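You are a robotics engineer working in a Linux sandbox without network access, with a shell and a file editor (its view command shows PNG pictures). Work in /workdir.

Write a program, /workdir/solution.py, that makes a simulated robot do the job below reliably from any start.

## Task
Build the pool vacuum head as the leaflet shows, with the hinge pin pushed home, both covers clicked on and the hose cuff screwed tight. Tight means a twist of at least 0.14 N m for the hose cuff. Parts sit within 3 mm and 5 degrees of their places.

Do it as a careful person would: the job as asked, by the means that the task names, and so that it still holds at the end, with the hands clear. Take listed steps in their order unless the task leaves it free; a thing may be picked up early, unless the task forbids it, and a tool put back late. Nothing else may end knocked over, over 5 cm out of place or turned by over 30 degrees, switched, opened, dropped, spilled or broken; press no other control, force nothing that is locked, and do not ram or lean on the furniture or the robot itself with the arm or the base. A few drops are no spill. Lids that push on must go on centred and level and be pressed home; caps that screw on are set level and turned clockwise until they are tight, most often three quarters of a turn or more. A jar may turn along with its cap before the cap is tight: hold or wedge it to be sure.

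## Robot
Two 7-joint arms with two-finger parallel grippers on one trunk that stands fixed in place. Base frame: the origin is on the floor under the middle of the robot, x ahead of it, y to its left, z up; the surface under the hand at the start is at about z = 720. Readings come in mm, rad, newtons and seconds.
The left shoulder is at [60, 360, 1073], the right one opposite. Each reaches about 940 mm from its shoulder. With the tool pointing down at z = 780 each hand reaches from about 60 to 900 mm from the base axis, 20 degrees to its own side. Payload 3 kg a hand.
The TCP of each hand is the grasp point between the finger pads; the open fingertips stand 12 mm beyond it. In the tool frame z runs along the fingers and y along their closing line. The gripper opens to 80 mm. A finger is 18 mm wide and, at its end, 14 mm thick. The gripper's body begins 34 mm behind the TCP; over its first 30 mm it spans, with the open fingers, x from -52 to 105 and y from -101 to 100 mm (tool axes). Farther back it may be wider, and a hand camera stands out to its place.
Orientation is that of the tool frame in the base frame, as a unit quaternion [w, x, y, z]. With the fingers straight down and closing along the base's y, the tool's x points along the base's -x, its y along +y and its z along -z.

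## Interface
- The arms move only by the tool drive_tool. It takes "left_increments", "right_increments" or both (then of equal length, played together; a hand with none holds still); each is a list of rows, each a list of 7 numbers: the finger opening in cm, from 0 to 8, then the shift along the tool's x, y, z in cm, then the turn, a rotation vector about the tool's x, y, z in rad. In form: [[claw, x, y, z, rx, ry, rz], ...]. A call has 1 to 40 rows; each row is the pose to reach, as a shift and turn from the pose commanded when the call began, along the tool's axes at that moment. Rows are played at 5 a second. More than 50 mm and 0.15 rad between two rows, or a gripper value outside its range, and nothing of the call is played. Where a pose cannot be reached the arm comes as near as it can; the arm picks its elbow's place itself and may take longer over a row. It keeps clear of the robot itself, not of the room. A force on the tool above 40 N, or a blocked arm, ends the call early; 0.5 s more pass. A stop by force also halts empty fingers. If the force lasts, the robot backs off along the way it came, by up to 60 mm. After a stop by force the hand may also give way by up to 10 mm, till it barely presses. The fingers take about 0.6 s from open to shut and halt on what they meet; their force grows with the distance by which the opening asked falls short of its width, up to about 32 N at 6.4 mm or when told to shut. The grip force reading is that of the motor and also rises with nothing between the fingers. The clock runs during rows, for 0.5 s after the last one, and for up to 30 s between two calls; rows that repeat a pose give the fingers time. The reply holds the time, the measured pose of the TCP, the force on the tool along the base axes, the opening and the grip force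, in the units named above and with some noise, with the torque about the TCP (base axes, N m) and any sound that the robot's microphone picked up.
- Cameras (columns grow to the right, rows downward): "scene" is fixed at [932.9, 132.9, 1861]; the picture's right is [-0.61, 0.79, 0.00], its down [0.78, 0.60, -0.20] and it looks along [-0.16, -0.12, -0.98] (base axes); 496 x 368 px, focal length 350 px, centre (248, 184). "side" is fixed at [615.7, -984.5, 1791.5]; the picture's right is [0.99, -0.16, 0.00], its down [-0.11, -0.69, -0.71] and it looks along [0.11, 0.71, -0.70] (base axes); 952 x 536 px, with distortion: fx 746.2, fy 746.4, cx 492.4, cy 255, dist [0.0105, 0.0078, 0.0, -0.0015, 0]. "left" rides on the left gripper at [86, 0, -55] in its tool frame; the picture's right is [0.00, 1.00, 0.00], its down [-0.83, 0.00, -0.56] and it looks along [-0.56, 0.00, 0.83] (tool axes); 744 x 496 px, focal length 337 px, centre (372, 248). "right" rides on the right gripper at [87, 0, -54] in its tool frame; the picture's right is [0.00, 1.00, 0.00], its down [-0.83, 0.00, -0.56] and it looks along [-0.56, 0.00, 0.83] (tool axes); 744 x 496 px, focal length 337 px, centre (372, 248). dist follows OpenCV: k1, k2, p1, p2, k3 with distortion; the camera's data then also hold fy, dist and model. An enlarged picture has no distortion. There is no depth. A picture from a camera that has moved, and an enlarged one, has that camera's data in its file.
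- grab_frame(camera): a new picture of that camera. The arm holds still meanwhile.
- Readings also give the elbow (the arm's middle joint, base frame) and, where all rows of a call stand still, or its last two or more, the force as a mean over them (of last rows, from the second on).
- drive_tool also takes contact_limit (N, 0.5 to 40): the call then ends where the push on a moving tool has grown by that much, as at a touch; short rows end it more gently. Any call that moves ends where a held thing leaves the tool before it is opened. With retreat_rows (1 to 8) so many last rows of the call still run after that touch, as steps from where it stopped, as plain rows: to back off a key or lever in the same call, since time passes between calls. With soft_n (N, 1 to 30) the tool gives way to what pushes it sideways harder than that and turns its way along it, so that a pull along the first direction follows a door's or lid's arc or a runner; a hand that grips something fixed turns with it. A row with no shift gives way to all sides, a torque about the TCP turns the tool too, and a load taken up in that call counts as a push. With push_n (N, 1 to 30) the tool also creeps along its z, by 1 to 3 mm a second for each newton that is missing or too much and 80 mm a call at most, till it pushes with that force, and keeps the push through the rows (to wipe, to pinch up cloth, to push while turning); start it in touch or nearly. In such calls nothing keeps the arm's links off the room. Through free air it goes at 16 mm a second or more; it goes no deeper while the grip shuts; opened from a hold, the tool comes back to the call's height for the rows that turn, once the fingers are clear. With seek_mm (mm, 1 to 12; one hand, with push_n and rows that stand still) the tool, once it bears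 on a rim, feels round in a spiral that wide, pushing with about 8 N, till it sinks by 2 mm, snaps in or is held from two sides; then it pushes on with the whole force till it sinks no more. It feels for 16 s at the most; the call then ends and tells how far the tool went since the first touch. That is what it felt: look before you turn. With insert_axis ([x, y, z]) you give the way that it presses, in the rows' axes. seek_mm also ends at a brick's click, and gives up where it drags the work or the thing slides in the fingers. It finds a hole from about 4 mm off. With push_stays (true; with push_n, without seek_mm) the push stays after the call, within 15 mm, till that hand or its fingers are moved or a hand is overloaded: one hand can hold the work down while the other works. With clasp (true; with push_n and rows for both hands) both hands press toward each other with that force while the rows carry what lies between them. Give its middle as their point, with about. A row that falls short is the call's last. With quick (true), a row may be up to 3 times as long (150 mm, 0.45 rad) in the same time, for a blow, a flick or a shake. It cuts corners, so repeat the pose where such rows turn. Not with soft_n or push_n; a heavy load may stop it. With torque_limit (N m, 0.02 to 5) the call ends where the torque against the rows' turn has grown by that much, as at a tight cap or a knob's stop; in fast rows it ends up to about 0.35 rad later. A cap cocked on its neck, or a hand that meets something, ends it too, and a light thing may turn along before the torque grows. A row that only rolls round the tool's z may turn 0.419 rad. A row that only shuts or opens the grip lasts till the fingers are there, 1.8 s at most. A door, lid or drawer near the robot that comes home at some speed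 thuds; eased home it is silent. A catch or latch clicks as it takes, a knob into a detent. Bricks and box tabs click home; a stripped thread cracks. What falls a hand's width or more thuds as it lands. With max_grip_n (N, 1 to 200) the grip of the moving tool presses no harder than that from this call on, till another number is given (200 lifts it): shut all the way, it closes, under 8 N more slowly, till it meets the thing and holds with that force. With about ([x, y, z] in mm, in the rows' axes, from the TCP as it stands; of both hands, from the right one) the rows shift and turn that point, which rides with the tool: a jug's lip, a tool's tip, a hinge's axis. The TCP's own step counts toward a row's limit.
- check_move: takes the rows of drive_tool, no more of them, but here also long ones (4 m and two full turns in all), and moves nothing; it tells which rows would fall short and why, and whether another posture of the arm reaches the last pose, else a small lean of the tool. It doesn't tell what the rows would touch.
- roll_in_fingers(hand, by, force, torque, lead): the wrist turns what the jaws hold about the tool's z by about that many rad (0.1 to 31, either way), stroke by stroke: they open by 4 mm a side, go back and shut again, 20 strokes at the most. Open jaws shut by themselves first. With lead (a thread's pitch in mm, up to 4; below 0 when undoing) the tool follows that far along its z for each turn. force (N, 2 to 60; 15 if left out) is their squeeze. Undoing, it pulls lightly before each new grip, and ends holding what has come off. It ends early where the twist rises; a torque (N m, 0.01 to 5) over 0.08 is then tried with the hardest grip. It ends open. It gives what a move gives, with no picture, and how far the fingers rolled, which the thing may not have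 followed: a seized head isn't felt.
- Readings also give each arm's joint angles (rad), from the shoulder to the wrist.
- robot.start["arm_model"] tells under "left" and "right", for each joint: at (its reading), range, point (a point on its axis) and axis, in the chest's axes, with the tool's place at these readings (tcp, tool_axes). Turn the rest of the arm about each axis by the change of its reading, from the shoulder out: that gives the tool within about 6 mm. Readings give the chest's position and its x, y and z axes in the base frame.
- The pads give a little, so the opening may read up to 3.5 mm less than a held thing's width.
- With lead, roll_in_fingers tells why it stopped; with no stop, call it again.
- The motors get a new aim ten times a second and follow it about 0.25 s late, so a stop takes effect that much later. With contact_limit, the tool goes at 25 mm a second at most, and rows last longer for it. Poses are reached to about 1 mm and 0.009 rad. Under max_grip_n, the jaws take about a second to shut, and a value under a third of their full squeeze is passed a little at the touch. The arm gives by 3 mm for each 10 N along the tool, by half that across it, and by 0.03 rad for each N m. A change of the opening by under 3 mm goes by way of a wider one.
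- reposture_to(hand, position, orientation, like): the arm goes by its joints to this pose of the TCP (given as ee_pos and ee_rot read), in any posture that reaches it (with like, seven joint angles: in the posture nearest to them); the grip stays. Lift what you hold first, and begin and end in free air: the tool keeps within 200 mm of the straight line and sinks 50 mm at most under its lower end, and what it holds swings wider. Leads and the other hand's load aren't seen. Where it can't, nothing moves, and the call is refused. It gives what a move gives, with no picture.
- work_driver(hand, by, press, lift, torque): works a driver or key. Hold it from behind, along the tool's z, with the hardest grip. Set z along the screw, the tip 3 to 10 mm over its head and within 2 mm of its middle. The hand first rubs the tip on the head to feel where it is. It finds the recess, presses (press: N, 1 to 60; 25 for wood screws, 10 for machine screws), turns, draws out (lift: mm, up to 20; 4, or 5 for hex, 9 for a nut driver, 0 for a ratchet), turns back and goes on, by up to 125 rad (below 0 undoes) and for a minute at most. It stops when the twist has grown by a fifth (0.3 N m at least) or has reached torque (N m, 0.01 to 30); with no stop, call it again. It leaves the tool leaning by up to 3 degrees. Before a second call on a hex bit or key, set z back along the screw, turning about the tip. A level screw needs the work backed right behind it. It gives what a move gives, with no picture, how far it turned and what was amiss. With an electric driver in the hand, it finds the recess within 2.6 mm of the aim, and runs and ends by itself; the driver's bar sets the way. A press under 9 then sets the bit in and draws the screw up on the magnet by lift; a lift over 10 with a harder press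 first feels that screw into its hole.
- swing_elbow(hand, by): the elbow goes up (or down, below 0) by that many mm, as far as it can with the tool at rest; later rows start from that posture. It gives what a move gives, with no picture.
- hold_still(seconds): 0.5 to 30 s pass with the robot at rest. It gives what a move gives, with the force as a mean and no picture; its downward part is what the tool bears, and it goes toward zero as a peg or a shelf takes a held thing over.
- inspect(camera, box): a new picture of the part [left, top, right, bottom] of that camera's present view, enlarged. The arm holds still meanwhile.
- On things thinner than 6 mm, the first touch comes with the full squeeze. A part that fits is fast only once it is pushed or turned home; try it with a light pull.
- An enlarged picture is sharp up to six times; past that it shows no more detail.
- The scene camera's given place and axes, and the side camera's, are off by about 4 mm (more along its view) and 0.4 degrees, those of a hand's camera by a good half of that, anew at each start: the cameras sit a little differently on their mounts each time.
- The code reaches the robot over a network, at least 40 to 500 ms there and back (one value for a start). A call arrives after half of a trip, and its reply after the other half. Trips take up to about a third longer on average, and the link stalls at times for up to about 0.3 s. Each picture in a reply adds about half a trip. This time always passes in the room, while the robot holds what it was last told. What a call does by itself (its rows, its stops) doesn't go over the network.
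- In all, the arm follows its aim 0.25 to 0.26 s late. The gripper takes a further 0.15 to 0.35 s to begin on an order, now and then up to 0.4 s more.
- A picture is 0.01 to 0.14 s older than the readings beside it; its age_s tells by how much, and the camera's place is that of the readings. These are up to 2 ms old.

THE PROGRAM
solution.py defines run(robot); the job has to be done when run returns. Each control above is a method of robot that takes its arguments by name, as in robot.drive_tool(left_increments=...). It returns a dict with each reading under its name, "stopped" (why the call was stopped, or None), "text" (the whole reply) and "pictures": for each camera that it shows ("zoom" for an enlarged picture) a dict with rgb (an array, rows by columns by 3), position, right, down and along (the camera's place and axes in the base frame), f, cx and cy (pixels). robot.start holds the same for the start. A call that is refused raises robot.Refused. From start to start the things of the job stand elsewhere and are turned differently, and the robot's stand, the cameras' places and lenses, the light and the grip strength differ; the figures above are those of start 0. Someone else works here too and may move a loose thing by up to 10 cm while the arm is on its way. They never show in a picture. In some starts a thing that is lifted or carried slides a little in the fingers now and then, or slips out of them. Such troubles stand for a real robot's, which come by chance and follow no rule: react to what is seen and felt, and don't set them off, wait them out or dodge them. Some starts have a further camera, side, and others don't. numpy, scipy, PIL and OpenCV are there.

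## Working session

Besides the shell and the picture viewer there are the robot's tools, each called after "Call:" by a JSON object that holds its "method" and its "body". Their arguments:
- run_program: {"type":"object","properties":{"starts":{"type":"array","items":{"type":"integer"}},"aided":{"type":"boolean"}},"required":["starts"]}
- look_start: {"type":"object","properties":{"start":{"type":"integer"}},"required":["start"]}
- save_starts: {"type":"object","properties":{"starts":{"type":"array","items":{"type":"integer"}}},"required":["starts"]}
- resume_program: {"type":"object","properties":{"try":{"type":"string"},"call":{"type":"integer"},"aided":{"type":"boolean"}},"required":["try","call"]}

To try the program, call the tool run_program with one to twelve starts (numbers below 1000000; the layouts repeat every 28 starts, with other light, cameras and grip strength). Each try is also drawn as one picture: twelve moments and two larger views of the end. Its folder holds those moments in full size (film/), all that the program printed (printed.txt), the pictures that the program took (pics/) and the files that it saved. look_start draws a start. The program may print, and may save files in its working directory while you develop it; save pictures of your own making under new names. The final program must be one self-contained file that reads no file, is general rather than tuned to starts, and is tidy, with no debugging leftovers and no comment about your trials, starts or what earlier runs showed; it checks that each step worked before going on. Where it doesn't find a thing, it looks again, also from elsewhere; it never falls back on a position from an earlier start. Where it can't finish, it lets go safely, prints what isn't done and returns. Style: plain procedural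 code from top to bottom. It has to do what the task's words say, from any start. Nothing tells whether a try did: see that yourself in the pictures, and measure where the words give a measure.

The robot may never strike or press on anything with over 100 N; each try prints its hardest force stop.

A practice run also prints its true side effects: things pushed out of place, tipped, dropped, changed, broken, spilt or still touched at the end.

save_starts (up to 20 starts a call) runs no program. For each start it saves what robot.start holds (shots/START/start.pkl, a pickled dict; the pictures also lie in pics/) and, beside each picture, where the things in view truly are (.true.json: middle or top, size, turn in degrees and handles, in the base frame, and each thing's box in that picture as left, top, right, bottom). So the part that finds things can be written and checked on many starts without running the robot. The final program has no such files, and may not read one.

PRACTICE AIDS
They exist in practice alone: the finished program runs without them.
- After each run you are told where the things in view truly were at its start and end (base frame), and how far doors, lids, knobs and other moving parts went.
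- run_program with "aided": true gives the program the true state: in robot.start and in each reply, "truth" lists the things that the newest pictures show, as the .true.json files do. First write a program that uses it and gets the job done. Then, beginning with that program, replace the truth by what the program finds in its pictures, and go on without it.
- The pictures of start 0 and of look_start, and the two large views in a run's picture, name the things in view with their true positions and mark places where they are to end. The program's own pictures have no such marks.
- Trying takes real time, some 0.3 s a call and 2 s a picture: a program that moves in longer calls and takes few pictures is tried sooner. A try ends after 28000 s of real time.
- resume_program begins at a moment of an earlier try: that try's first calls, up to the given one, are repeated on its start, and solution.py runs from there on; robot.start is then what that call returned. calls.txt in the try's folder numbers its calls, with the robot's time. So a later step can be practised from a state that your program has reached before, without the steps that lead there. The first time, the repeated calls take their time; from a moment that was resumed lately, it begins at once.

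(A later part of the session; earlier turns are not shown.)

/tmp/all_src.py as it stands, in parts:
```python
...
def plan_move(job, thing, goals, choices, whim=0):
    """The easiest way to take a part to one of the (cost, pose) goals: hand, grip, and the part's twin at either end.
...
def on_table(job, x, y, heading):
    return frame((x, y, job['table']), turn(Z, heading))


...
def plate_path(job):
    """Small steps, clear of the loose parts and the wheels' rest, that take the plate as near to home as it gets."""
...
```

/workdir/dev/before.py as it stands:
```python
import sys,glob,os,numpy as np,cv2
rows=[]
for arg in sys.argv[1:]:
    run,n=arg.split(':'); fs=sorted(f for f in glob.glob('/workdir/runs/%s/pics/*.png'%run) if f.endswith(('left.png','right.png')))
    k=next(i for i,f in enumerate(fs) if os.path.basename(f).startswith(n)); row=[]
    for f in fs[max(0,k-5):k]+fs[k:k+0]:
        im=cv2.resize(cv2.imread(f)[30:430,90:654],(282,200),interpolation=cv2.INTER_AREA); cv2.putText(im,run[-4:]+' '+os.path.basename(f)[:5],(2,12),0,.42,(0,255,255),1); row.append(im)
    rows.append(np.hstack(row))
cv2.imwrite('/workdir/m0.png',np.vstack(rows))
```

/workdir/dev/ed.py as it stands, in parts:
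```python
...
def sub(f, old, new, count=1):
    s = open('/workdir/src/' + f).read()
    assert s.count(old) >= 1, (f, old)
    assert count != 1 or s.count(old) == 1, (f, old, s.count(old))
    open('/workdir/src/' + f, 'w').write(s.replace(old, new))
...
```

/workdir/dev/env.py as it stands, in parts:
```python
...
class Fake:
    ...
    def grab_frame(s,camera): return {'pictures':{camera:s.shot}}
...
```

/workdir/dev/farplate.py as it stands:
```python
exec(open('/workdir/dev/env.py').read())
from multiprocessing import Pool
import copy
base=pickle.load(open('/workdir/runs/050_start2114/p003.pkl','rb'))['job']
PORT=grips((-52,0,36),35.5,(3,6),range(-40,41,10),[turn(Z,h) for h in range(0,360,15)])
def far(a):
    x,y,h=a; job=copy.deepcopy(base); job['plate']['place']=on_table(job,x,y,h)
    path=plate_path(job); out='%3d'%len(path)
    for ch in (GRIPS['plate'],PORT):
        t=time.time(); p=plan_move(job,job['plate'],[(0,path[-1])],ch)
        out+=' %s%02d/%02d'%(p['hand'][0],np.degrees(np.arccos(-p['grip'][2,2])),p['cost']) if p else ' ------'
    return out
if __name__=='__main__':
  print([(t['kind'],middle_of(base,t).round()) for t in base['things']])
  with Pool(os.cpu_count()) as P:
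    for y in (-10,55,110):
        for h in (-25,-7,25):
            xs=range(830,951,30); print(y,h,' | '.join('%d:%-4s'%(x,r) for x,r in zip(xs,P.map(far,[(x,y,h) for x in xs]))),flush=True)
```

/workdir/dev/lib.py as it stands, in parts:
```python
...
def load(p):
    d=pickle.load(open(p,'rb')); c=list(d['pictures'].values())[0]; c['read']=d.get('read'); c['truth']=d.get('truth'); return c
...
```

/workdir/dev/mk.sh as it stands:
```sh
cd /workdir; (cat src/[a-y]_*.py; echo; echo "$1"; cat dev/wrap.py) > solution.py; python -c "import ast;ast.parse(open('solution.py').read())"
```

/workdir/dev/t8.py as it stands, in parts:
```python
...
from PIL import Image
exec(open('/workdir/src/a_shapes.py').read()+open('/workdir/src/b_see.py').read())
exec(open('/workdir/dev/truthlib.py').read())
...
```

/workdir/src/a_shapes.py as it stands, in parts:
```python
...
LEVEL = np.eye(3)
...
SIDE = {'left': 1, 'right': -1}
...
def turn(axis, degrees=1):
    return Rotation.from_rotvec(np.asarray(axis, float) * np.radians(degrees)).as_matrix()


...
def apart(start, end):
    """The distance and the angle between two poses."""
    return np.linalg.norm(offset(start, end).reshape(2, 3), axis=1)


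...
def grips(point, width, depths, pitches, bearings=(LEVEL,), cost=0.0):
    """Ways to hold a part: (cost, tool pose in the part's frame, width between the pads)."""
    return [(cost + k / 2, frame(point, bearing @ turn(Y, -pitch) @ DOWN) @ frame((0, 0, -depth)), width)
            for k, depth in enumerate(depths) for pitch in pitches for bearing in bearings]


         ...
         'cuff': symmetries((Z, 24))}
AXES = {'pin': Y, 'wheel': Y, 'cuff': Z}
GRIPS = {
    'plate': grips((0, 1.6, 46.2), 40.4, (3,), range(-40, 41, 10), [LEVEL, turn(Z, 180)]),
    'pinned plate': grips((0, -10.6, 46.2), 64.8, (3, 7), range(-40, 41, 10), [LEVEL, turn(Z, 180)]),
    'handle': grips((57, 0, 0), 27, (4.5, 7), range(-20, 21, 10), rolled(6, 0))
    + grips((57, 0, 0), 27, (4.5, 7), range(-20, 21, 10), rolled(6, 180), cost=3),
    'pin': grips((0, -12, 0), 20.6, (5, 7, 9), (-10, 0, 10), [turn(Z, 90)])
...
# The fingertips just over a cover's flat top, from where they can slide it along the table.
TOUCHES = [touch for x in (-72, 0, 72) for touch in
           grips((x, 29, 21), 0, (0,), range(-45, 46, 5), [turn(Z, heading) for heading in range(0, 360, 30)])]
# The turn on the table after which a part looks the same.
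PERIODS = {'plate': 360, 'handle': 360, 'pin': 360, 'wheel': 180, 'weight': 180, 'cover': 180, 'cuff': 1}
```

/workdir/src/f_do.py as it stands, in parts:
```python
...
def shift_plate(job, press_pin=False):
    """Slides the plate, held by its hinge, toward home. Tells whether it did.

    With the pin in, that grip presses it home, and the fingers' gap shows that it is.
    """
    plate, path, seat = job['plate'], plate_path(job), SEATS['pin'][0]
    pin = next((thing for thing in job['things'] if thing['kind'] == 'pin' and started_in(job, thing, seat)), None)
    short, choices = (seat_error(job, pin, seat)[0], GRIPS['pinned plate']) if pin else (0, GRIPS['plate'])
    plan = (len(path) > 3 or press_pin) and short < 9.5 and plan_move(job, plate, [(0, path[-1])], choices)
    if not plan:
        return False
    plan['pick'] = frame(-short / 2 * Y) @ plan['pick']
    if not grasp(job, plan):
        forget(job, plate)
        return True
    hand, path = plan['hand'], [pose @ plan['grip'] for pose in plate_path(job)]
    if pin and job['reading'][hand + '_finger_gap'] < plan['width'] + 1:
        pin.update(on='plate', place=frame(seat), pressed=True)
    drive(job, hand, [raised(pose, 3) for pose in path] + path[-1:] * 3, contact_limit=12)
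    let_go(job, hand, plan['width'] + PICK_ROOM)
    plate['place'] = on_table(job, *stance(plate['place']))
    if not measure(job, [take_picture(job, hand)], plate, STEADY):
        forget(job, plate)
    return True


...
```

View /workdir/m0.png

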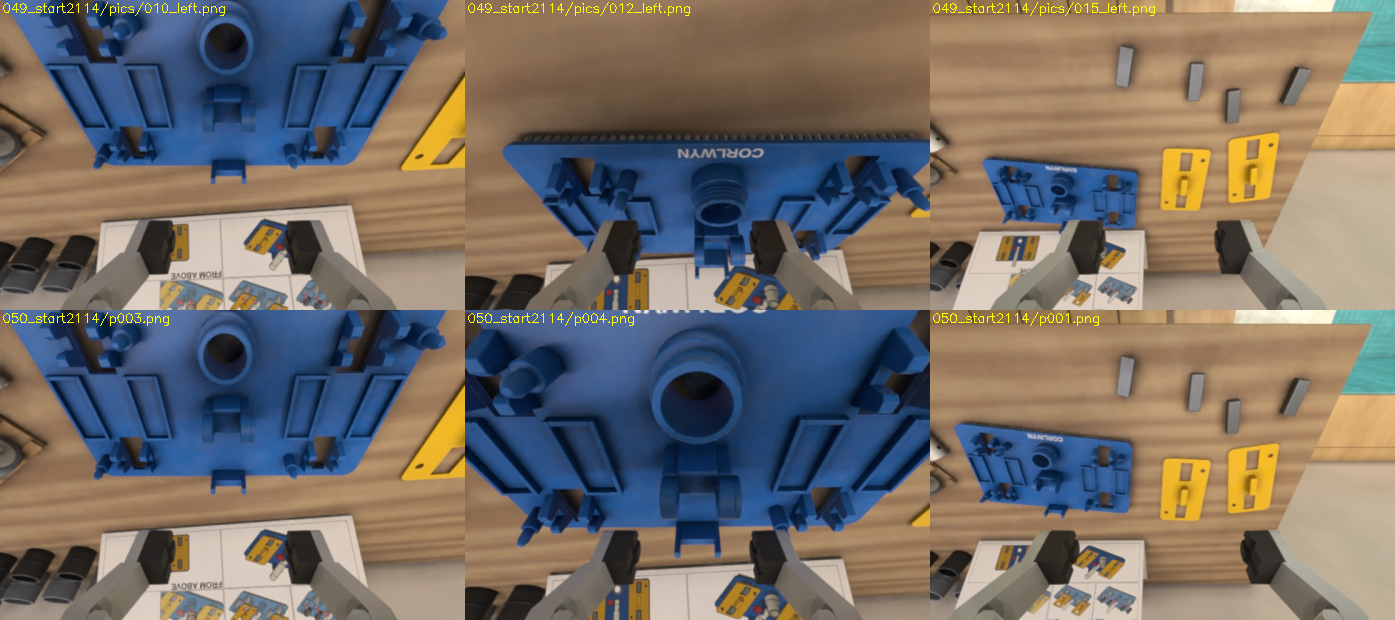

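```bash
cd /workdir && sed -i 's/^PORT=.*/PORT=grips((-52,0,22),42,(9,12),range(-40,41,5),[turn(Z,h) for h in range(0,360,30)])/' dev/farplate.py && sed -i 's/range(830,951,30)/range(880,961,20)/' dev/farplate.py && time python dev/farplate.py | tail -9
python - <<'E'
import glob,json
xs=[]
for f in glob.glob('/workdir/shots/*/pics/*scene.true.json'):
    d=json.load(open(f))
    for t in (d if isinstance(d,list) else d.get('things',[])):
        if 'plate' in t['name']: xs.append([round(v) for v in t['centre'][:2]])
print(sorted(xs))
E
```

```text
-10 -25 880: 47 ------ l24/04 | 900: 48 ------ l29/08 | 920: 50 ------ ------ | 940: 52 ------ ------ | 960: 56 ------ ------
-10 -7 880: 64 ------ r24/04 | 900: 66 ------ l34/10 | 920: 53 ------ ------ | 940: 56 ------ ------ | 960: 63 ------ ------
-10 25 880: 45 ------ r24/03 | 900: 46 ------ r24/06 | 920: 49 ------ ------ | 940: 53 ------ ------ | 960: 57 ------ ------
55 -25 880: 41 l39/10 l20/02 | 900: 45 ------ l24/04 | 920: 48 ------ l29/07 | 940: 52 ------ l39/16 | 960: 56 ------ ------
55 -7 880: 40 l39/10 l20/02 | 900: 44 ------ l24/04 | 920: 60 ------ l29/09 | 940: 64 ------ ------ | 960: 68 ------ ------
55 25 880: 45 ------ l24/06 | 900: 47 ------ l29/07 | 920: 50 ------ l39/13 | 940: 53 ------ ------ | 960: 57 ------ ------
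110 -25 880: 45 l29/06 l15/01 | 900: 54 l39/10 l20/02 | 920: 55 ------ l24/04 | 940: 69 ------ ------ | 960: 67 ------ ------
110 -7 880: 40 l29/06 l15/01 | 900: 44 l39/11 l20/02 | 920: 48 ------ l24/04 | 940: 52 ------ l29/07 | 960: 68 ------ ------
110 25 880: 55 l39/14 l20/04 | 900: 61 ------ l24/05 | 920: 63 ------ l29/07 | 940: 76 ------ l39/13 | 960: 79 ------ ------
[[725, 50], [737, 30], [738, 51], [741, 26], [741, 59], [746, 52], [747, 50], [747, 54], [748, 43], [749, 59], [749, 60], [754, 59], [756, 45], [760, 64], [768, 62], [772, 46], [781, 48], [781, 58], [789, 45], [792, 67], [793, 43], [794, 43], [794, 60], [798, 46], [801, 50], [804, 26], [805, 60], [815, 28]]
real	1m17.511s
user	2m8.681s
sys	0m0.106s
```

```bash
cd /workdir && python - <<'E'
exec(open('/workdir/dev/ed.py').read())
sub('a_shapes.py',"""    'plate': grips((0, 1.6, 46.2), 40.4, (3,), range(-40, 41, 10), [LEVEL, turn(Z, 180)]),
""","""    'plate': grips((0, 1.6, 46.2), 40.4, (3,), range(-40, 41, 10), [LEVEL, turn(Z, 180)])
    + grips((-52, 0, 22), 42, (10,), range(-40, 41, 5), ALL_ROUND, cost=6),
""")
sub('a_shapes.py',"""TOUCHES = [touch for x in (-72, 0, 72) for touch in
           grips((x, 29, 21), 0, (0,), range(-45, 46, 5), [turn(Z, heading) for heading in range(0, 360, 30)])]
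""","""TOUCHES = [touch for x in (-72, 0, 72) for touch in grips((x, 29, 21), 0, (0,), range(-45, 46, 5), ALL_ROUND)]
""")
sub('a_shapes.py',"""AXES = {'pin': Y, 'wheel': Y, 'cuff': Z}
""","""AXES = {'pin': Y, 'wheel': Y, 'cuff': Z}
ALL_ROUND = [turn(Z, heading) for heading in range(0, 360, 30)]
""")
sub('f_do.py','''"""Slides the plate, held by its hinge, toward home. Tells whether it did.

    With the pin in, that grip presses it home, and the fingers' gap shows that it is.''','''"""Slides the plate, held by its hinge or its port, toward home. Tells whether it did.

    With the pin in, the grip on the hinge presses it home, and the fingers' gap shows that it is.''')
E
cat > dev/farplate.py <<'E'
exec(open('/workdir/dev/env.py').read())
from multiprocessing import Pool
import copy
base=pickle.load(open('/workdir/runs/050_start2114/p003.pkl','rb'))['job']
def far(a):
    x,y,h=a; job=copy.deepcopy(base); job['plate']['place']=on_table(job,x,y,h)
    path=plate_path(job); t=time.time(); p=plan_move(job,job['plate'],[(0,path[-1])],GRIPS['plate'])
    return ('%s%s%02d/%02d%s'%('HP'[p['width']==42],p['hand'][0],np.degrees(np.arccos(-p['grip'][2,2]))+.1,p['cost'],'s' if apart(p['pick'],np.eye(4))[1]>1 else ' ') if p else '--------')+' %.1fs'%(time.time()-t)
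if __name__=='__main__':
  with Pool(os.cpu_count()) as P:
    for y in (-50,-10,28,70,130):
        for h in (-15,0,25):
            xs=(815,850,880,900,915,930); print(y,h,' | '.join('%d:%-4s'%(x,r) for x,r in zip(xs,P.map(far,[(x,y,h) for x in xs]))),flush=True)
E
python dev/farplate.py
cat > dev/mkres.sh <<'E'
cd /workdir; sh dev/mk.sh "
_b0 = begin
def begin(robot):
    class R: start = {**robot.hold_still(seconds=0.5), 'pictures': {h: robot.grab_frame(camera=h)['pictures'][h] for h in SIDE}}
    job = _b0(R); job['robot'] = robot
    job['posture'] = {'left': [0.115, -0.113, 0.086, 2.482, 0.014, 0.773, 0.19], 'right': [0.26, 0.07, 0.089, 2.066, -0.007, 1.005, 0.353]}
    return job
"
E
sh dev/mkres.sh
```

```text
-50 -15 815:Hr20/03  0.4s | 850:Pr15/08  0.4s | 880:Pr20/10  0.4s | 900:Pr30/12  0.4s | 915:-------- 0.4s | 930:-------- 0.4s
-50 0 815:Hr20/02  0.4s | 850:Hr30/05  0.4s | 880:Pr20/08  0.4s | 900:Pr25/10  0.4s | 915:Pr30/15  0.4s | 930:-------- 0.4s
-50 25 815:Hr20/02  0.4s | 850:Hr30/05  0.4s | 880:Pr20/08  0.4s | 900:Pr25/10  0.4s | 915:Pr25/12  0.4s | 930:-------- 0.4s
-10 -15 815:Hl20/04  0.4s | 850:Pl20/08  0.4s | 880:Pl25/11  0.4s | 900:Pl30/14  0.4s | 915:-------- 0.4s | 930:-------- 0.4s
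-10 0 815:Hr20/04  0.4s | 850:Pr15/07  0.4s | 880:Pr25/10  0.4s | 900:Pl35/16  0.4s | 915:-------- 0.4s | 930:-------- 0.4s
-10 25 815:Hr20/02  0.4s | 850:Hr30/07  0.4s | 880:Pr25/09  0.4s | 900:Pr25/12  0.4s | 915:-------- 0.4s | 930:-------- 0.4s
28 -15 815:Hl20/02  0.4s | 850:Hl30/06  0.4s | 880:Pl20/09  0.4s | 900:Pl25/11  0.4s | 915:Pl30/14  0.4s | 930:-------- 0.4s
28 0 815:Hl20/03  0.4s | 850:Hl30/07  0.4s | 880:Pl25/11  0.4s | 900:Pl30/13  0.4s | 915:Pl35/16  0.4s | 930:-------- 0.4s
28 25 815:Hr30/05  0.4s | 850:Pr20/08  0.4s | 880:Pr25/12  0.4s | 900:Pl35/17  0.4s | 915:-------- 0.4s | 930:-------- 0.4s
70 -15 815:Hl10/01  0.4s | 850:Hl20/04  0.4s | 880:Pl20/08  0.4s | 900:Pl25/09  0.4s | 915:Pl25/11  0.4s | 930:Pl35/16  0.4s
70 0 815:Hl10/02  0.4s | 850:Hl20/05  0.4s | 880:Pl20/08  0.4s | 900:Pl25/09  0.4s | 915:Pl30/13  0.4s | 930:Pl35/16  0.4s
70 25 815:Hl20/03  0.4s | 850:Hl30/08  0.4s | 880:Pl20/11  0.3s | 900:Pl30/13  0.3s | 915:Pl35/16  0.4s | 930:-------- 0.3s
130 -15 815:Hl10/00  0.4s | 850:Hl20/02  0.4s | 880:Hl30/05  0.4s | 900:Pl15/08  0.4s | 915:Pl20/09  0.4s | 930:Pl25/10  0.4s
130 0 815:Hl10/01  0.4s | 850:Hl20/02  0.4s | 880:Hl30/05  0.4s | 900:Pl20/08  0.4s | 915:Pl25/09  0.4s | 930:Pl25/11  0.4s
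130 25 815:Hl10/01  0.4s | 850:Hl20/04  0.4s | 880:Pl15/09  0.4s | 900:Pl20/11  0.4s | 915:Pl25/12  0.4s | 930:Pl30/14  0.4s
```

Call:
{"method": "resume_program", "body": {"try": "049_start2114", "call": 10, "aided": true}}

```text
start 2114: the program ran to its end; ended at 670 s after 379 calls; force stops 0; side effects: none; picture: runs/051_start2114/film.png
truly, at the start (base frame, mm): vacuum head plate middle [801.0, 50.0, 749.0], turned -97.0 degrees; pole handle middle [692.0, -164.0, 733.0], turned -74.0 degrees; hinge pin middle [586.0, -208.0, 730.0], turned -92.0 degrees; vacuum head wheel middle [815.0, -195.0, 748.0], turned -65.0 degrees; ballast weight middle [652.0, 472.0, 728.0], turned -97.0 degrees; vacuum head wheel middle [841.0, -249.0, 748.0], turned -65.0 degrees; ballast weight middle [684.0, 379.0, 728.0], turned -83.0 degrees; vacuum head wheel middle [864.0, -304.0, 748.0], turned -65.0 degrees; ballast weight middle [622.0, 208.0, 728.0], turned -104.0 degrees; vacuum head wheel middle [892.0, -357.0, 748.0], turned -65.0 degrees; ballast weight middle [644.0, 314.0, 728.0], turned -92.0 degrees; wheel cover middle [827.0, 445.0, 730.0], turned -80.0 degrees; wheel cover middle [856.0, 308.0, 730.0], turned -92.0 degrees; hose cuff middle [709.0, -254.0, 748.0], turned -74.0 degrees; wheel rest middle [853.0, -277.0, 725.0], turned -65.0 degrees; slotted lateral middle [761.0, -552.0, 734.0], turned -87.0 degrees
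truly, at the end (base frame, mm): vacuum head plate middle [653.0, -11.0, 749.0], turned -94.0 degrees; pole handle middle [711.0, -15.0, 766.0], turned -93.0 degrees; hinge pin middle [652.0, -26.0, 765.0], turned -93.0 degrees; vacuum head wheel middle [701.0, -115.0, 743.0], turned -94.0 degrees; ballast weight middle [644.0, -142.0, 742.0], turned -94.0 degrees; vacuum head wheel middle [716.0, 85.0, 743.0], turned -94.0 degrees; ballast weight middle [649.0, -80.0, 742.0], turned -94.0 degrees; vacuum head wheel middle [606.0, 92.0, 743.0], turned -94.0 degrees; ballast weight middle [658.0, 57.0, 742.0], turned -94.0 degrees; vacuum head wheel middle [592.0, -107.0, 743.0], turned -94.0 degrees; ballast weight middle [662.0, 119.0, 742.0], turned -94.0 degrees; wheel cover middle [646.0, -111.0, 763.0], turned -94.0 degrees; wheel cover middle [661.0, 89.0, 763.0], turned -94.0 degrees; hose cuff middle [602.0, -7.0, 778.0], turned 118.0 degrees; slotted lateral middle [761.0, -552.0, 734.0], turned -87.0 degrees; slotted lateral middle [751.0, -618.0, 734.0], turned -92.0 degrees
pictures 117 calls 379 real 806 failed fits 0 {'drops': 0, 'surveys': 1, 'inspects': 3, 'installs': 14, 'aside': 0, 'pushes': 13, 'giveup': 0, 'short': 2, 'repost': 0, 'tumbled': 0}
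```

```bash
cd /workdir; sed -n 1,28p runs/051_start2114/log.txt | cut -c1-170 | grep -v hold_still; python dev/before.py 049_start2112:015 049_start2112:034 049_start2112:294 049_start2115:307 049_start2116:068 049_start2116:088 049_start2116:258
```

```text
> survey 
  c4 t30 l 13 [640.4, 261.4, 1008.9] gap 80.2 F [-0.4, 0.6, -0.6] Tz 0.0   
  c6 t32 r 10 [638.1, -260.3, 1009.0] gap 79.8 F [0.5, 0.3, 0.1] Tz 0.04   
  > find_plate 
  < find_plate None
< survey lacking [] plate[890  56 754] weight[648 312 728] cuff[ 707 -252  748] weight[688 377 728] wheel[ 813 -194  747] wheel[ 839 -248  747] cover[834 444 731] wheel[ 
> shift_plate 
  > grasp 
    plan plate [889.9  56.3 753.7] left cost 9.4 grip [ 55.    1.7 -31.4   5.2 -19.5  29.7]
    c8 t42 r 10 [448.7, -418.8, 998.0] gap 79.8 F [-1.6, -0.1, 0.3] Tz 0.05   
    c9 t45 l 11 [834.5, 61.3, 872.3] gap 56.0 F [0.1, 0.0, -0.2] Tz -0.01   
    p[5] plate table OK share 0.48* col 0.99 moved [ 1.2 -3.7  0.1  0.3 -0.4 -0.1]  true_err [ 0.5 -2.6  0.1]
    c11 t47 l 4 [838.1, 63.9, 800.2] gap 56.0 F [0.0, -0.2, -0.4] Tz -0.04   
    p[6] plate table OK share 0.42/0.55* col 0.99 moved [-0.9 -0.3  2.  -0.4  0.2  0.1]  true_err [-0.4 -2.7  2.1]
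    c13 t48 l 3 [835.1, 59.9, 801.8] gap 56.0 F [0.2, 0.4, -0.1] Tz 0.01   
    c14 t51 l 4 [834.3, 59.5, 753.2] gap 56.0 F [-0.9, -0.1, -0.1] Tz 0.05 {'contact_limit': 5}  
    c15 t54 l 4 [834.3, 59.7, 753.3] gap 41.8 F [-0.3, 0.5, 0.3] Tz 0.23   
  < grasp True
  c16 t61 l 24 [719.5, 70.0, 753.2] gap 41.8 F [-0.9, 1.7, 1.3] Tz 0.13 {'contact_limit': 12}  
  c17 t63 l 6 [705.6, 79.6, 753.2] gap 41.9 F [-0.4, 0.4, 2.7] Tz 0.25 {'contact_limit': 12}  
  c18 t65 l 4 [705.1, 80.0, 751.2] gap 55.8 F [-0.4, -0.1, -0.3] Tz 0.02   
  c19 t67 l 6 [706.4, 80.3, 795.8] gap 55.8 F [0.1, -0.3, 0.9] Tz -0.06   
  p[7] plate table OK share 0.53* col 0.99 moved [-1.1 -1.1  1.8  0.  -0.   0.6]  true_err [-0.5 -2.2  1.8]
< shift_plate True
> calibrate left
  c21 t69 l 8 [741.7, 118.1, 922.1] gap 55.8 F [0.3, -0.4, 0.3] Tz -0.01   
  c23 t71 l 6 [693.1, 149.0, 879.0] gap 55.8 F [0.4, 0.6, -0.8] Tz 0.01   
```

View /workdir/m0.png

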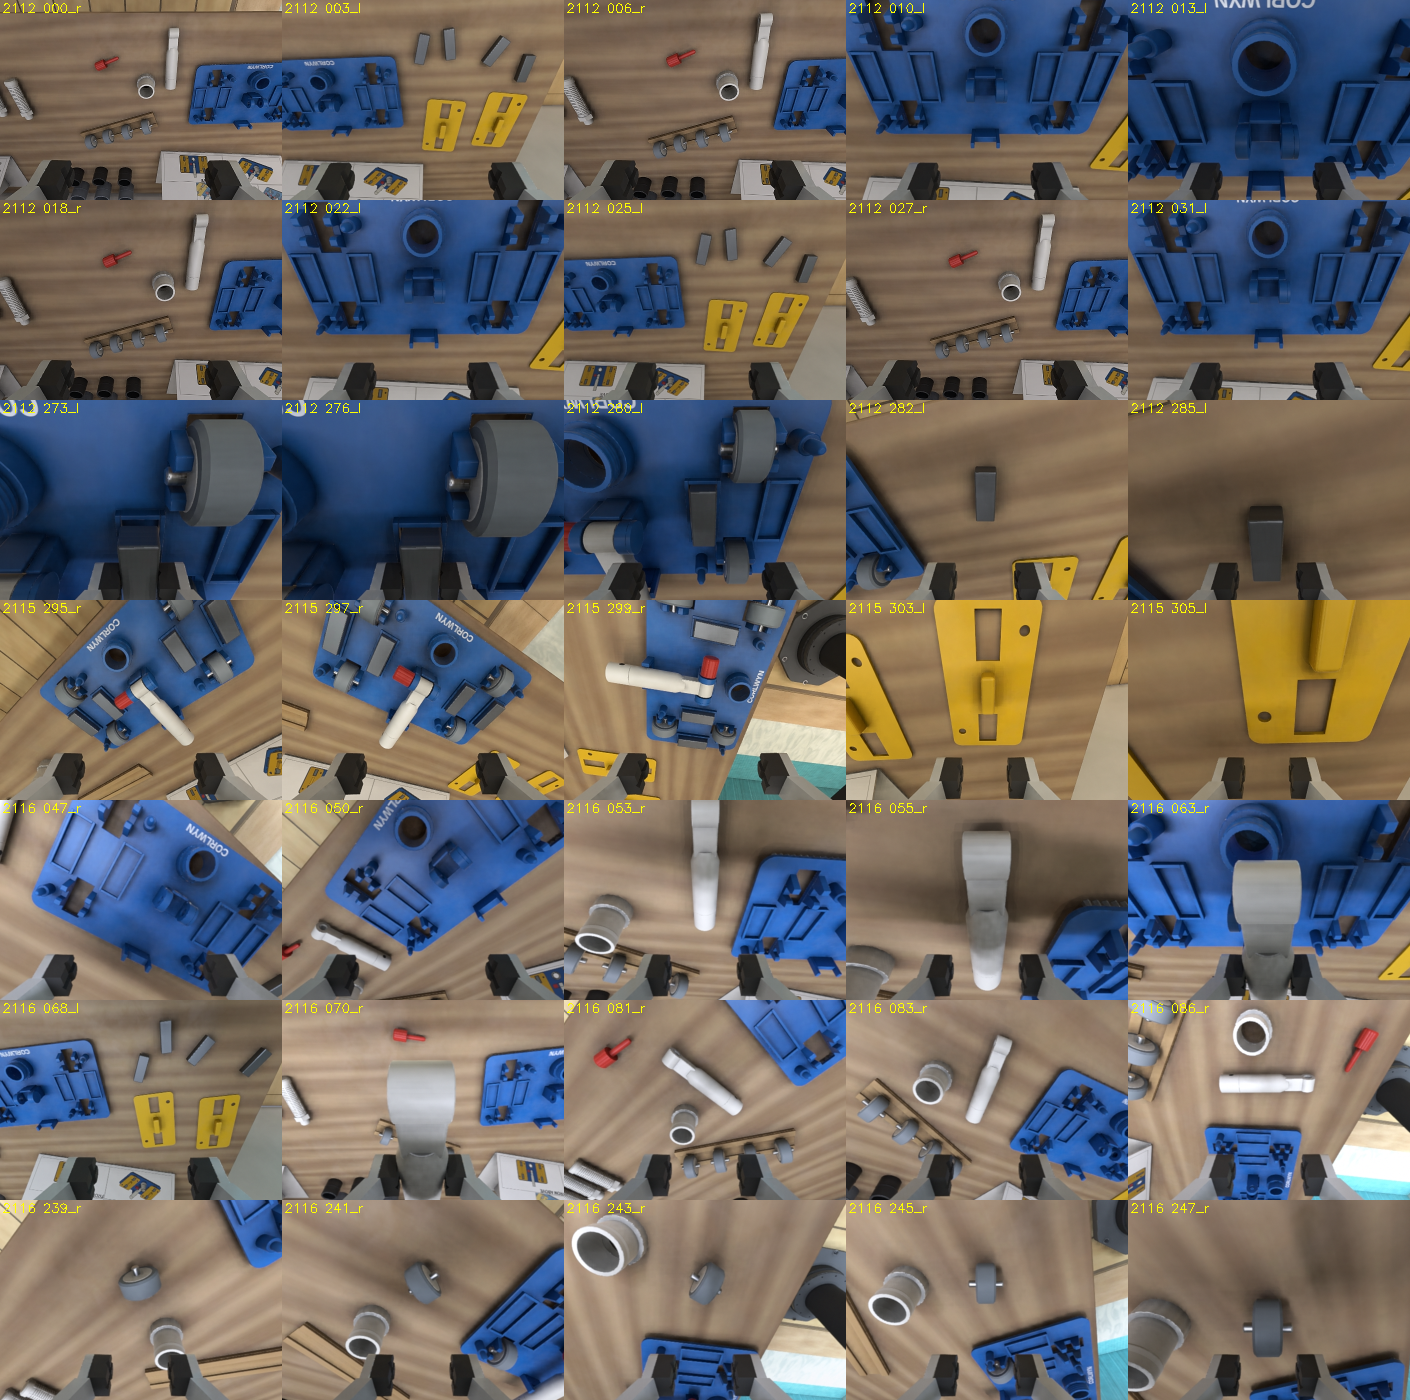

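```bash
cd /workdir && sed -n 26,215p src/b_see.py; ls runs | awk -F_ '{print $1}' | uniq -c | tr '\n' ' '; for r in runs/04[3578]* runs/05*; do [ -f $r/log.txt ] && echo $r $(grep -h "plate table" $r/log.txt | sed 's/.*share //; s/ col.*//; s/\*//g' | awk -F/ '{print $1}' | sort -n | awk '{a[NR]=$1} END{print a[1],a[2],a[3],a[int(NR/10)],a[int(NR/2)]}'); done
```

```text
def take_picture(job, hand):
    """A new picture: where it was taken from, and which pixels have which part's colour."""
    shot = job['robot'].grab_frame(camera=hand)['pictures'][hand]
    rgb, tool = shot['rgb'].astype(np.float32), job['tool'][hand]
    picture = {'hand': hand, 'tool': tool, 'camera': tool @ job['mount'][hand], 'f': shot['f'],
               'centre': np.array([shot['cx'], shot['cy']]) - 0.5, 'size': np.array(rgb.shape[1::-1]),
               'gripper': hand_shape(round(job['reading'][hand + '_finger_gap']) + 3),
               'colour': cv2.GaussianBlur(rgb @ CONTRAST.T, (0, 0), 0.7)}
    tone = np.log(cv2.GaussianBlur(rgb, (0, 0), 0.8) + 4) @ TONE.T
    pixels = np.stack(np.meshgrid(*map(np.arange, picture['size'])), -1)
    ground = on_level(picture, pixels, job['table'])
    picture['area'] = ((ground > WORK_AREA[0]) & (ground < WORK_AREA[2]))[..., :2].all(-1)
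    picture['area'] &= cv2.dilate(outline(picture, picture['gripper'], tool, 4), np.ones((7, 7))) == 0
    picture['open area'] = picture['area'] & (headroom(ground, job['table']) > -10)
    if hand not in job['wood']:
        job['wood'][hand] = np.median(tone[picture['area']], axis=0)
    warm, green, bright = np.moveaxis(tone - job['wood'][hand], -1, 0)
    wood = picture['area'] & (abs(warm) < 0.1) & (abs(green) < 0.1)
    bright = bright - (np.median(bright[wood]) if wood.mean() > 0.03 else 0)
    blue, yellow, red = warm < -0.95, (warm > 0.2) & (green > 0.14), (warm > -0.1) & (green < -0.17)
    plain = ~(blue | yellow | red)
    grey = plain & ((warm < -0.15) | (warm < -0.05) & (bright < -0.6))
    picture['sure'] = {'plate': blue, 'cover': yellow, 'pin': red, 'cuff': grey, 'wheel': grey,
                       'weight': grey & (bright < 0.35), 'handle': grey & (bright > -0.4)}
    picture['maybe'] = {**dict.fromkeys(GREY, plain), 'plate': warm < -0.7, 'cover': yellow, 'pin': red}
    return picture


def project(picture, points):
    seen = (points - picture['camera'][:3, 3]) @ picture['camera'][:3, :3]
    return seen[..., :2] / np.maximum(seen[..., 2:], 1.0) * picture['f'] + picture['centre']


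def on_level(picture, pixels, height):
    """Where the rays through these pixels meet a level plane."""
    slopes = (pixels - picture['centre']) / picture['f']
    rays = slopes @ picture['camera'][:3, :2].T + picture['camera'][:3, 2]
    eye = picture['camera'][:3, 3]
    return eye + rays * (height - eye[2]) / np.minimum(rays[..., 2:], -1e-3)


def outline(picture, shape, pose, pieces=None):
    image = np.zeros(picture['size'][::-1], np.uint8)
    for corners in shape['hulls'][:pieces]:
        pixels = (project(picture, carry(pose, corners)) * 8).round().astype(np.int32)
        cv2.fillConvexPoly(image, cv2.convexHull(pixels), 1, shift=3)
    return image


def hidden(shape, pose, eye, points, margin, pieces=None):
    """Which points a shape, grown by the margin, hides from the eye."""
    back = inverse(pose)
    eye = carry(back, eye)
    rays = carry(back, points) - eye
    near = np.linalg.norm(np.cross(unit(rays), shape['middle'] - eye), axis=1) < shape['radius'] + 2
    behind = np.zeros(len(points), bool)
    for planes in shape['planes'][:pieces] if near.any() else ():
        rate = planes[:, :3] @ rays[near].T
        cut = (margin - planes[:, :3] @ eye - planes[:, 3])[:, None] / np.where(rate == 0, 1e-12, rate)
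        way_in, way_out = np.where(rate < 0, cut, 0).max(0), np.where(rate >= 0, cut, 1).min(0)
        behind[near] |= np.maximum(way_in, 0) < np.minimum(way_out, 1)
    return behind


def in_sight(picture, points, others):
    """Which points lie in the picture with neither the gripper nor another thing before them."""
    pixels, eye = project(picture, points), picture['camera'][:3, 3]
    keep = ((pixels > 4) & (pixels < picture['size'] - 5)).all(1)
    keep[keep] = ~hidden(picture['gripper'], picture['tool'], eye, points[keep], 1.0, 4)
    for kind, pose in others:
        keep[keep] = ~hidden(SHAPES[kind], pose, eye, points[keep], 0.5)
    return keep


def visible_edges(picture, kind, pose, others):
    """Points and tangents, in the part's frame, of the creases and outlines that the picture should show."""
    shape, eye = SHAPES[kind], carry(inverse(pose), picture['camera'][:3, 3])
    edges = {'spacing': shape['spacing'], 'points': [], 'tangents': []}
    for a, b, r0, r1 in shape['cones']:
        axis = unit(b - a)
        along = (eye - a) @ axis
        across = eye - a - along * axis
        cosine = (r0 + (r1 - r0) * along / np.linalg.norm(b - a)) / (np.linalg.norm(across) + 1e-9)
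        for sign in (-1, 1) if abs(cosine) < 0.98 else ():
            out = cosine * unit(across) + sign * np.sqrt(1 - cosine ** 2) * np.cross(axis, unit(across))
            add_line(edges, a + r0 * out, b + r1 * out)
    points, tangents = (np.vstack([shape[key], *edges[key]]) for key in ('points', 'tangents'))
    keep = abs(np.sum(unit(points - eye) * tangents, 1)) < 0.95
    keep[keep] = in_sight(picture, carry(pose, points[keep]), others)
    keep[keep] = ~hidden(shape, np.eye(4), eye, points[keep], -0.12)
    return points[keep], tangents[keep]


def edge_motion(picture, pose, centre, points, tangents):
    """The edge points' pixels and normals, and how far each moves along its normal as the part or the camera moves.

    The part moves along and about the axes of the centre frame; the camera along and about its own.
    """
    places, camera = carry(pose, points), picture['camera']
    pixels = project(picture, places)
    normals = unit(project(picture, carry(pose, points + 0.1 * tangents)) - pixels)[:, ::-1] * (1, -1)
    pull = np.stack([np.sum((project(picture, places + 0.01 * axis) - pixels) * normals, 1) * 100 for axis in LEVEL], 1)
    rates = [np.c_[pull @ about[:3, :3], np.radians(np.cross(places - about[:3, 3], pull)) @ about[:3, :3]]
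             for about in (centre, camera)]
    return pixels, normals, rates[0], -rates[1]


def edge_strength(picture, kind, pixels, normals, offsets):
    """The contrast at these offsets along each normal, where the part's colour is close by."""
    pitch = offsets[1] - offsets[0]
    spots = (pixels[:, None] + offsets[:, None] * normals[:, None]).astype(np.float32)
    along = (normals[:, None, ::-1] * (1, -1)).astype(np.float32)
    profile = sum(cv2.remap(picture['colour'], spots + slide * along, None, cv2.INTER_LINEAR,
                            borderMode=cv2.BORDER_REPLICATE) for slide in range(-2, 3)) / 5
    rise = gaussian_filter1d(profile, 0.6 / pitch + 0.2, axis=1, order=1, mode='nearest') / pitch
    allowed = cv2.dilate(picture['maybe'][kind].astype(np.uint8), np.ones((5, 5)))
    return np.linalg.norm(rise, axis=2) / (profile[..., 0] + 30) * cv2.remap(allowed, spots, None, cv2.INTER_NEAREST)


def crests(strength):
    """How clear an edge each local maximum of the contrast is, from 0 to 1."""
    top = (strength >= np.roll(strength, 1, 1)) & (strength > np.roll(strength, -1, 1))
    top[:, [0, -1]] = False
    return top * np.clip((strength - 0.01) / (strength + 0.03), 0, 1)


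def nearest_edges(picture, kind, pixels, normals, reach):
    """For each model point: how far off along its normal the likeliest edge is, and how clear that is."""
    offsets = np.arange(-reach - 2, reach + 2.1, 0.5)
    strength = edge_strength(picture, kind, pixels, normals, offsets)
    clear = crests(strength)
    best = (clear * np.exp(-(offsets / reach) ** 2)).argmax(1).clip(1, len(offsets) - 2)
    rows = np.arange(len(best))
    left, top, right = (strength[rows, best + k] for k in (-1, 0, 1))
    fine = np.clip((right - left) / np.maximum(2 * top - left - right, 1e-9), -1, 1) / 4
    return offsets[best] + fine, clear[rows, best]


def centre_frame(kind, pose, axes):
    return frame(carry(pose, SHAPES[kind]['middle']), axes)


def untwisted(kind, pose, like):
    """A round part's pose, turned about its own axis so that it is nearest to another."""
    if kind not in AXES:
        return pose
    old, new = like[:3, :3] @ AXES[kind], pose[:3, :3] @ AXES[kind]
    angle = np.degrees(np.arctan2(np.linalg.norm(np.cross(old, new)), old @ new))
    return frame(pose[:3, 3], turn(unit(np.cross(old, new)), angle) @ like[:3, :3])


def slide_to_edges(pictures, kind, pose, spread, others, axes):
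    """Tries many poses within the spread, from coarse to fine, and keeps the one with the most edges under it."""
    chance = np.random.default_rng(0)
    for scale in (1, 0.4, 0.15):
        steps = np.vstack([np.zeros(6), chance.normal(size=(2000, 6))])
        merit = -0.004 * scale * np.sum(steps ** 2, 1)
        steps = steps * spread * scale
        centre = centre_frame(kind, pose, axes)
        for picture in pictures:
            points, tangents = visible_edges(picture, kind, pose, others)
            if len(points) > 10:
                some = chance.permutation(len(points))[:400]
                pixels, normals, rates, _ = edge_motion(picture, pose, centre, points[some], tangents[some])
                moves = steps @ rates.T
                reach = int(np.clip(3 * moves.std(), 4, 60))
                clear = crests(edge_strength(picture, kind, pixels, normals, np.arange(-reach, reach + 1.0)))
                blur = max(0.8, reach / 16)
                clear = np.minimum(gaussian_filter1d(clear, blur, axis=1) * 2.5 * blur, 1)
                merit += clear[np.arange(len(some)), (moves.round().astype(int) + reach).clip(0, 2 * reach)].mean(1)
        pose = nudged(centre, steps[merit.argmax()]) @ inverse(centre) @ pose
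    return pose


def fit_edges(pictures, kind, pose, spread, others, axes=LEVEL, mount_spread=(1e-4,) * 6):
    """Fits a part's pose, and if asked the camera's mount, to the pictures' edges. Also gives the share that match.

    The spread tells how far off the pose may be, along and about the given axes.
    """
    first = pose
    pose = slide_to_edges(pictures, kind, pose, np.array(spread), others, axes)
    stiffness = 1 / np.r_[spread, mount_spread] ** 2
    for reach in (4, 3, 2, 2):
        centre = centre_frame(kind, pose, axes)
        moved = np.r_[offset(centre_frame(kind, first, axes), pose @ inverse(first) @ centre_frame(kind, first, axes)),
                      np.zeros(6)]
        rows = [np.zeros((0, 14))]
        for picture in pictures:
            points, tangents = visible_edges(picture, kind, pose, others)
            if len(points):
      1 003       1 004       1 005       1 006       1 007       1 008       1 009       1 010       1 011       1 012       1 013       1 014       2 015       1 016       1 017       1 018       1 019       2 020       1 021       4 022       4 023       1 024       4 025       1 026      12 027      12 028       1 029       6 030      12 031      12 032      12 033       3 034       8 035      12 036      12 037       8 038      12 039       2 040      12 041       1 042      12 043      12 044       4 045      12 046       1 047       1 048      12 049       1 050       1 051 runs/043_start2075 0.61 0.62 0.63 0.66 0.85
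runs/043_start2076 0.52 0.52 0.56 0.62 0.80
runs/043_start2077 0.61 0.62 0.63 0.66 0.83
runs/043_start2078 0.61 0.62 0.62 0.66 0.79
runs/043_start2079 0.58 0.62 0.63 0.66 0.81
runs/043_start2080 0.16 0.58 0.59 0.62 0.80
runs/043_start2081 0.53 0.55 0.57 0.59 0.75
runs/043_start2082 0.78 0.79 0.79 0.79
runs/043_start2083 0.57 0.59 0.60 0.61 0.80
runs/043_start2084 0.37 0.38 0.59 0.66 0.84
runs/043_start2085 0.59 0.59 0.61 0.66 0.79
runs/043_start2086 0.56 0.59 0.60 0.65 0.82
runs/045_start2088 0.57 0.62 0.62 0.69 0.86
runs/045_start2089 0.58 0.60 0.60 0.66 0.82
runs/045_start2093 0.59 0.61 0.62 0.64 0.78
runs/045_start2098 0.59 0.63 0.64 0.68 0.84
runs/047_start2099 0.61 0.62 0.63 0.61 0.76
runs/048_start2109 0.55 0.55 0.56 0.56 0.73
runs/050_start2114 0.45 0.50 0.53 0.58 0.76
runs/051_start2114 0.42 0.48 0.53 0.58 0.77
```

```bash
cd /workdir && sed -n 215,245p src/b_see.py; cat runs/049_start2112/pics/010_left.json; grep -h "plate table.*share 0.[123]" runs/043_start208[04]/log.txt | cut -c1-160; grep -h "< calibrate" runs/04[35]*/log.txt runs/05*/log.txt | sed 's/.*True, np.float64(//; s/).*//' | tr '\n' ' '
```

```text
            if len(points):
                pixels, normals, *rates = edge_motion(picture, pose, centre, points, tangents)
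                grain = max(1, BEVEL * picture['f'] / np.linalg.norm(centre[:3, 3] - picture['camera'][:3, 3]))
                gaps, clear = nearest_edges(picture, kind, pixels, normals, round(reach * grain))
                rows.append(np.c_[np.column_stack([*rates, gaps]) / grain, clear])
        rows = np.vstack(rows)
        if len(rows) < 20:
            return first, 0.0
        rates, gaps, clear, step = rows[:, :12], rows[:, 12], rows[:, 13], np.zeros(12)
        for _ in range(6):
            trust = 0.3 * clear / (1 + (4 * (gaps - rates @ step) / reach) ** 2)
            step = np.linalg.solve((rates.T * trust) @ rates + np.diag(stiffness),
                                   (rates.T * trust) @ gaps - stiffness * moved)
        pose = nudged(centre, step[:6]) @ inverse(centre) @ pose
        for picture in pictures:
            picture['camera'] = nudged(picture['camera'], step[6:])
    return untwisted(kind, pose, first), np.mean((abs(gaps - rates @ step) < 1.0) & (clear > 0.15))


def colour_share(picture, kind, pose, others):
    """The share of the part's visible surface that may have its colour in the picture."""
    points = carry(pose, SHAPES[kind]['skin'][:300])
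    pixels = project(picture, points[in_sight(picture, points, others)]).round().astype(int)
    return picture['maybe'][kind][pixels[:, 1], pixels[:, 0]].mean() if len(pixels) > 10 else 0.0


def resting(kind, rotation, spot, floor):
    """The part's pose when it lies on a floor, turned like this, with its middle over the spot."""
    shape = SHAPES[kind]
    lowest = 0 if kind == 'plate' else (shape['corners'] @ rotation[2]).min()
    return frame([*(spot[:2] - rotation[:2] @ shape['middle']), floor - lowest], rotation)
{"position": [663.5, 59.2, 924.0], "right": [-0.0408, 0.9991, -0.0019], "down": [0.8214, 0.0346, 0.5694], "along": [0.569, 0.0217, -0.822], "f": 336.9, "cx": 372.0, "cy": 248.0, "age_s": 0.02}    p[4] plate table FAIL share 0.16/0.19* col 0.65 moved [ 6.5 13.1 -0.3 -0.5 -0.1 -1. ]  
      p[34] plate table OK share 0.38/0.88* col 0.96 moved [ 0.2  7.4  0.1  0.1 -0.  -0.1]  
      p[40] plate table OK share 0.37/0.85* col 0.93 moved [ 0.4  8.6  0.1  0.1  0.  -0.1]  
0.83 0.73 0.79 0.71 0.8 0.77 0.76 0.76 0.78 0.75 0.76 0.75 0.71 0.71 0.81 0.75 0.78 0.72 0.8 0.78 0.77 0.72 0.76 0.84 0.81 0.8 0.81 0.78 0.73 0.74 0.83 0.77 0.72 0.82 0.67 0.81 
```

```bash
cd /workdir && sh dev/mk.sh
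```

```text
(no output)
```

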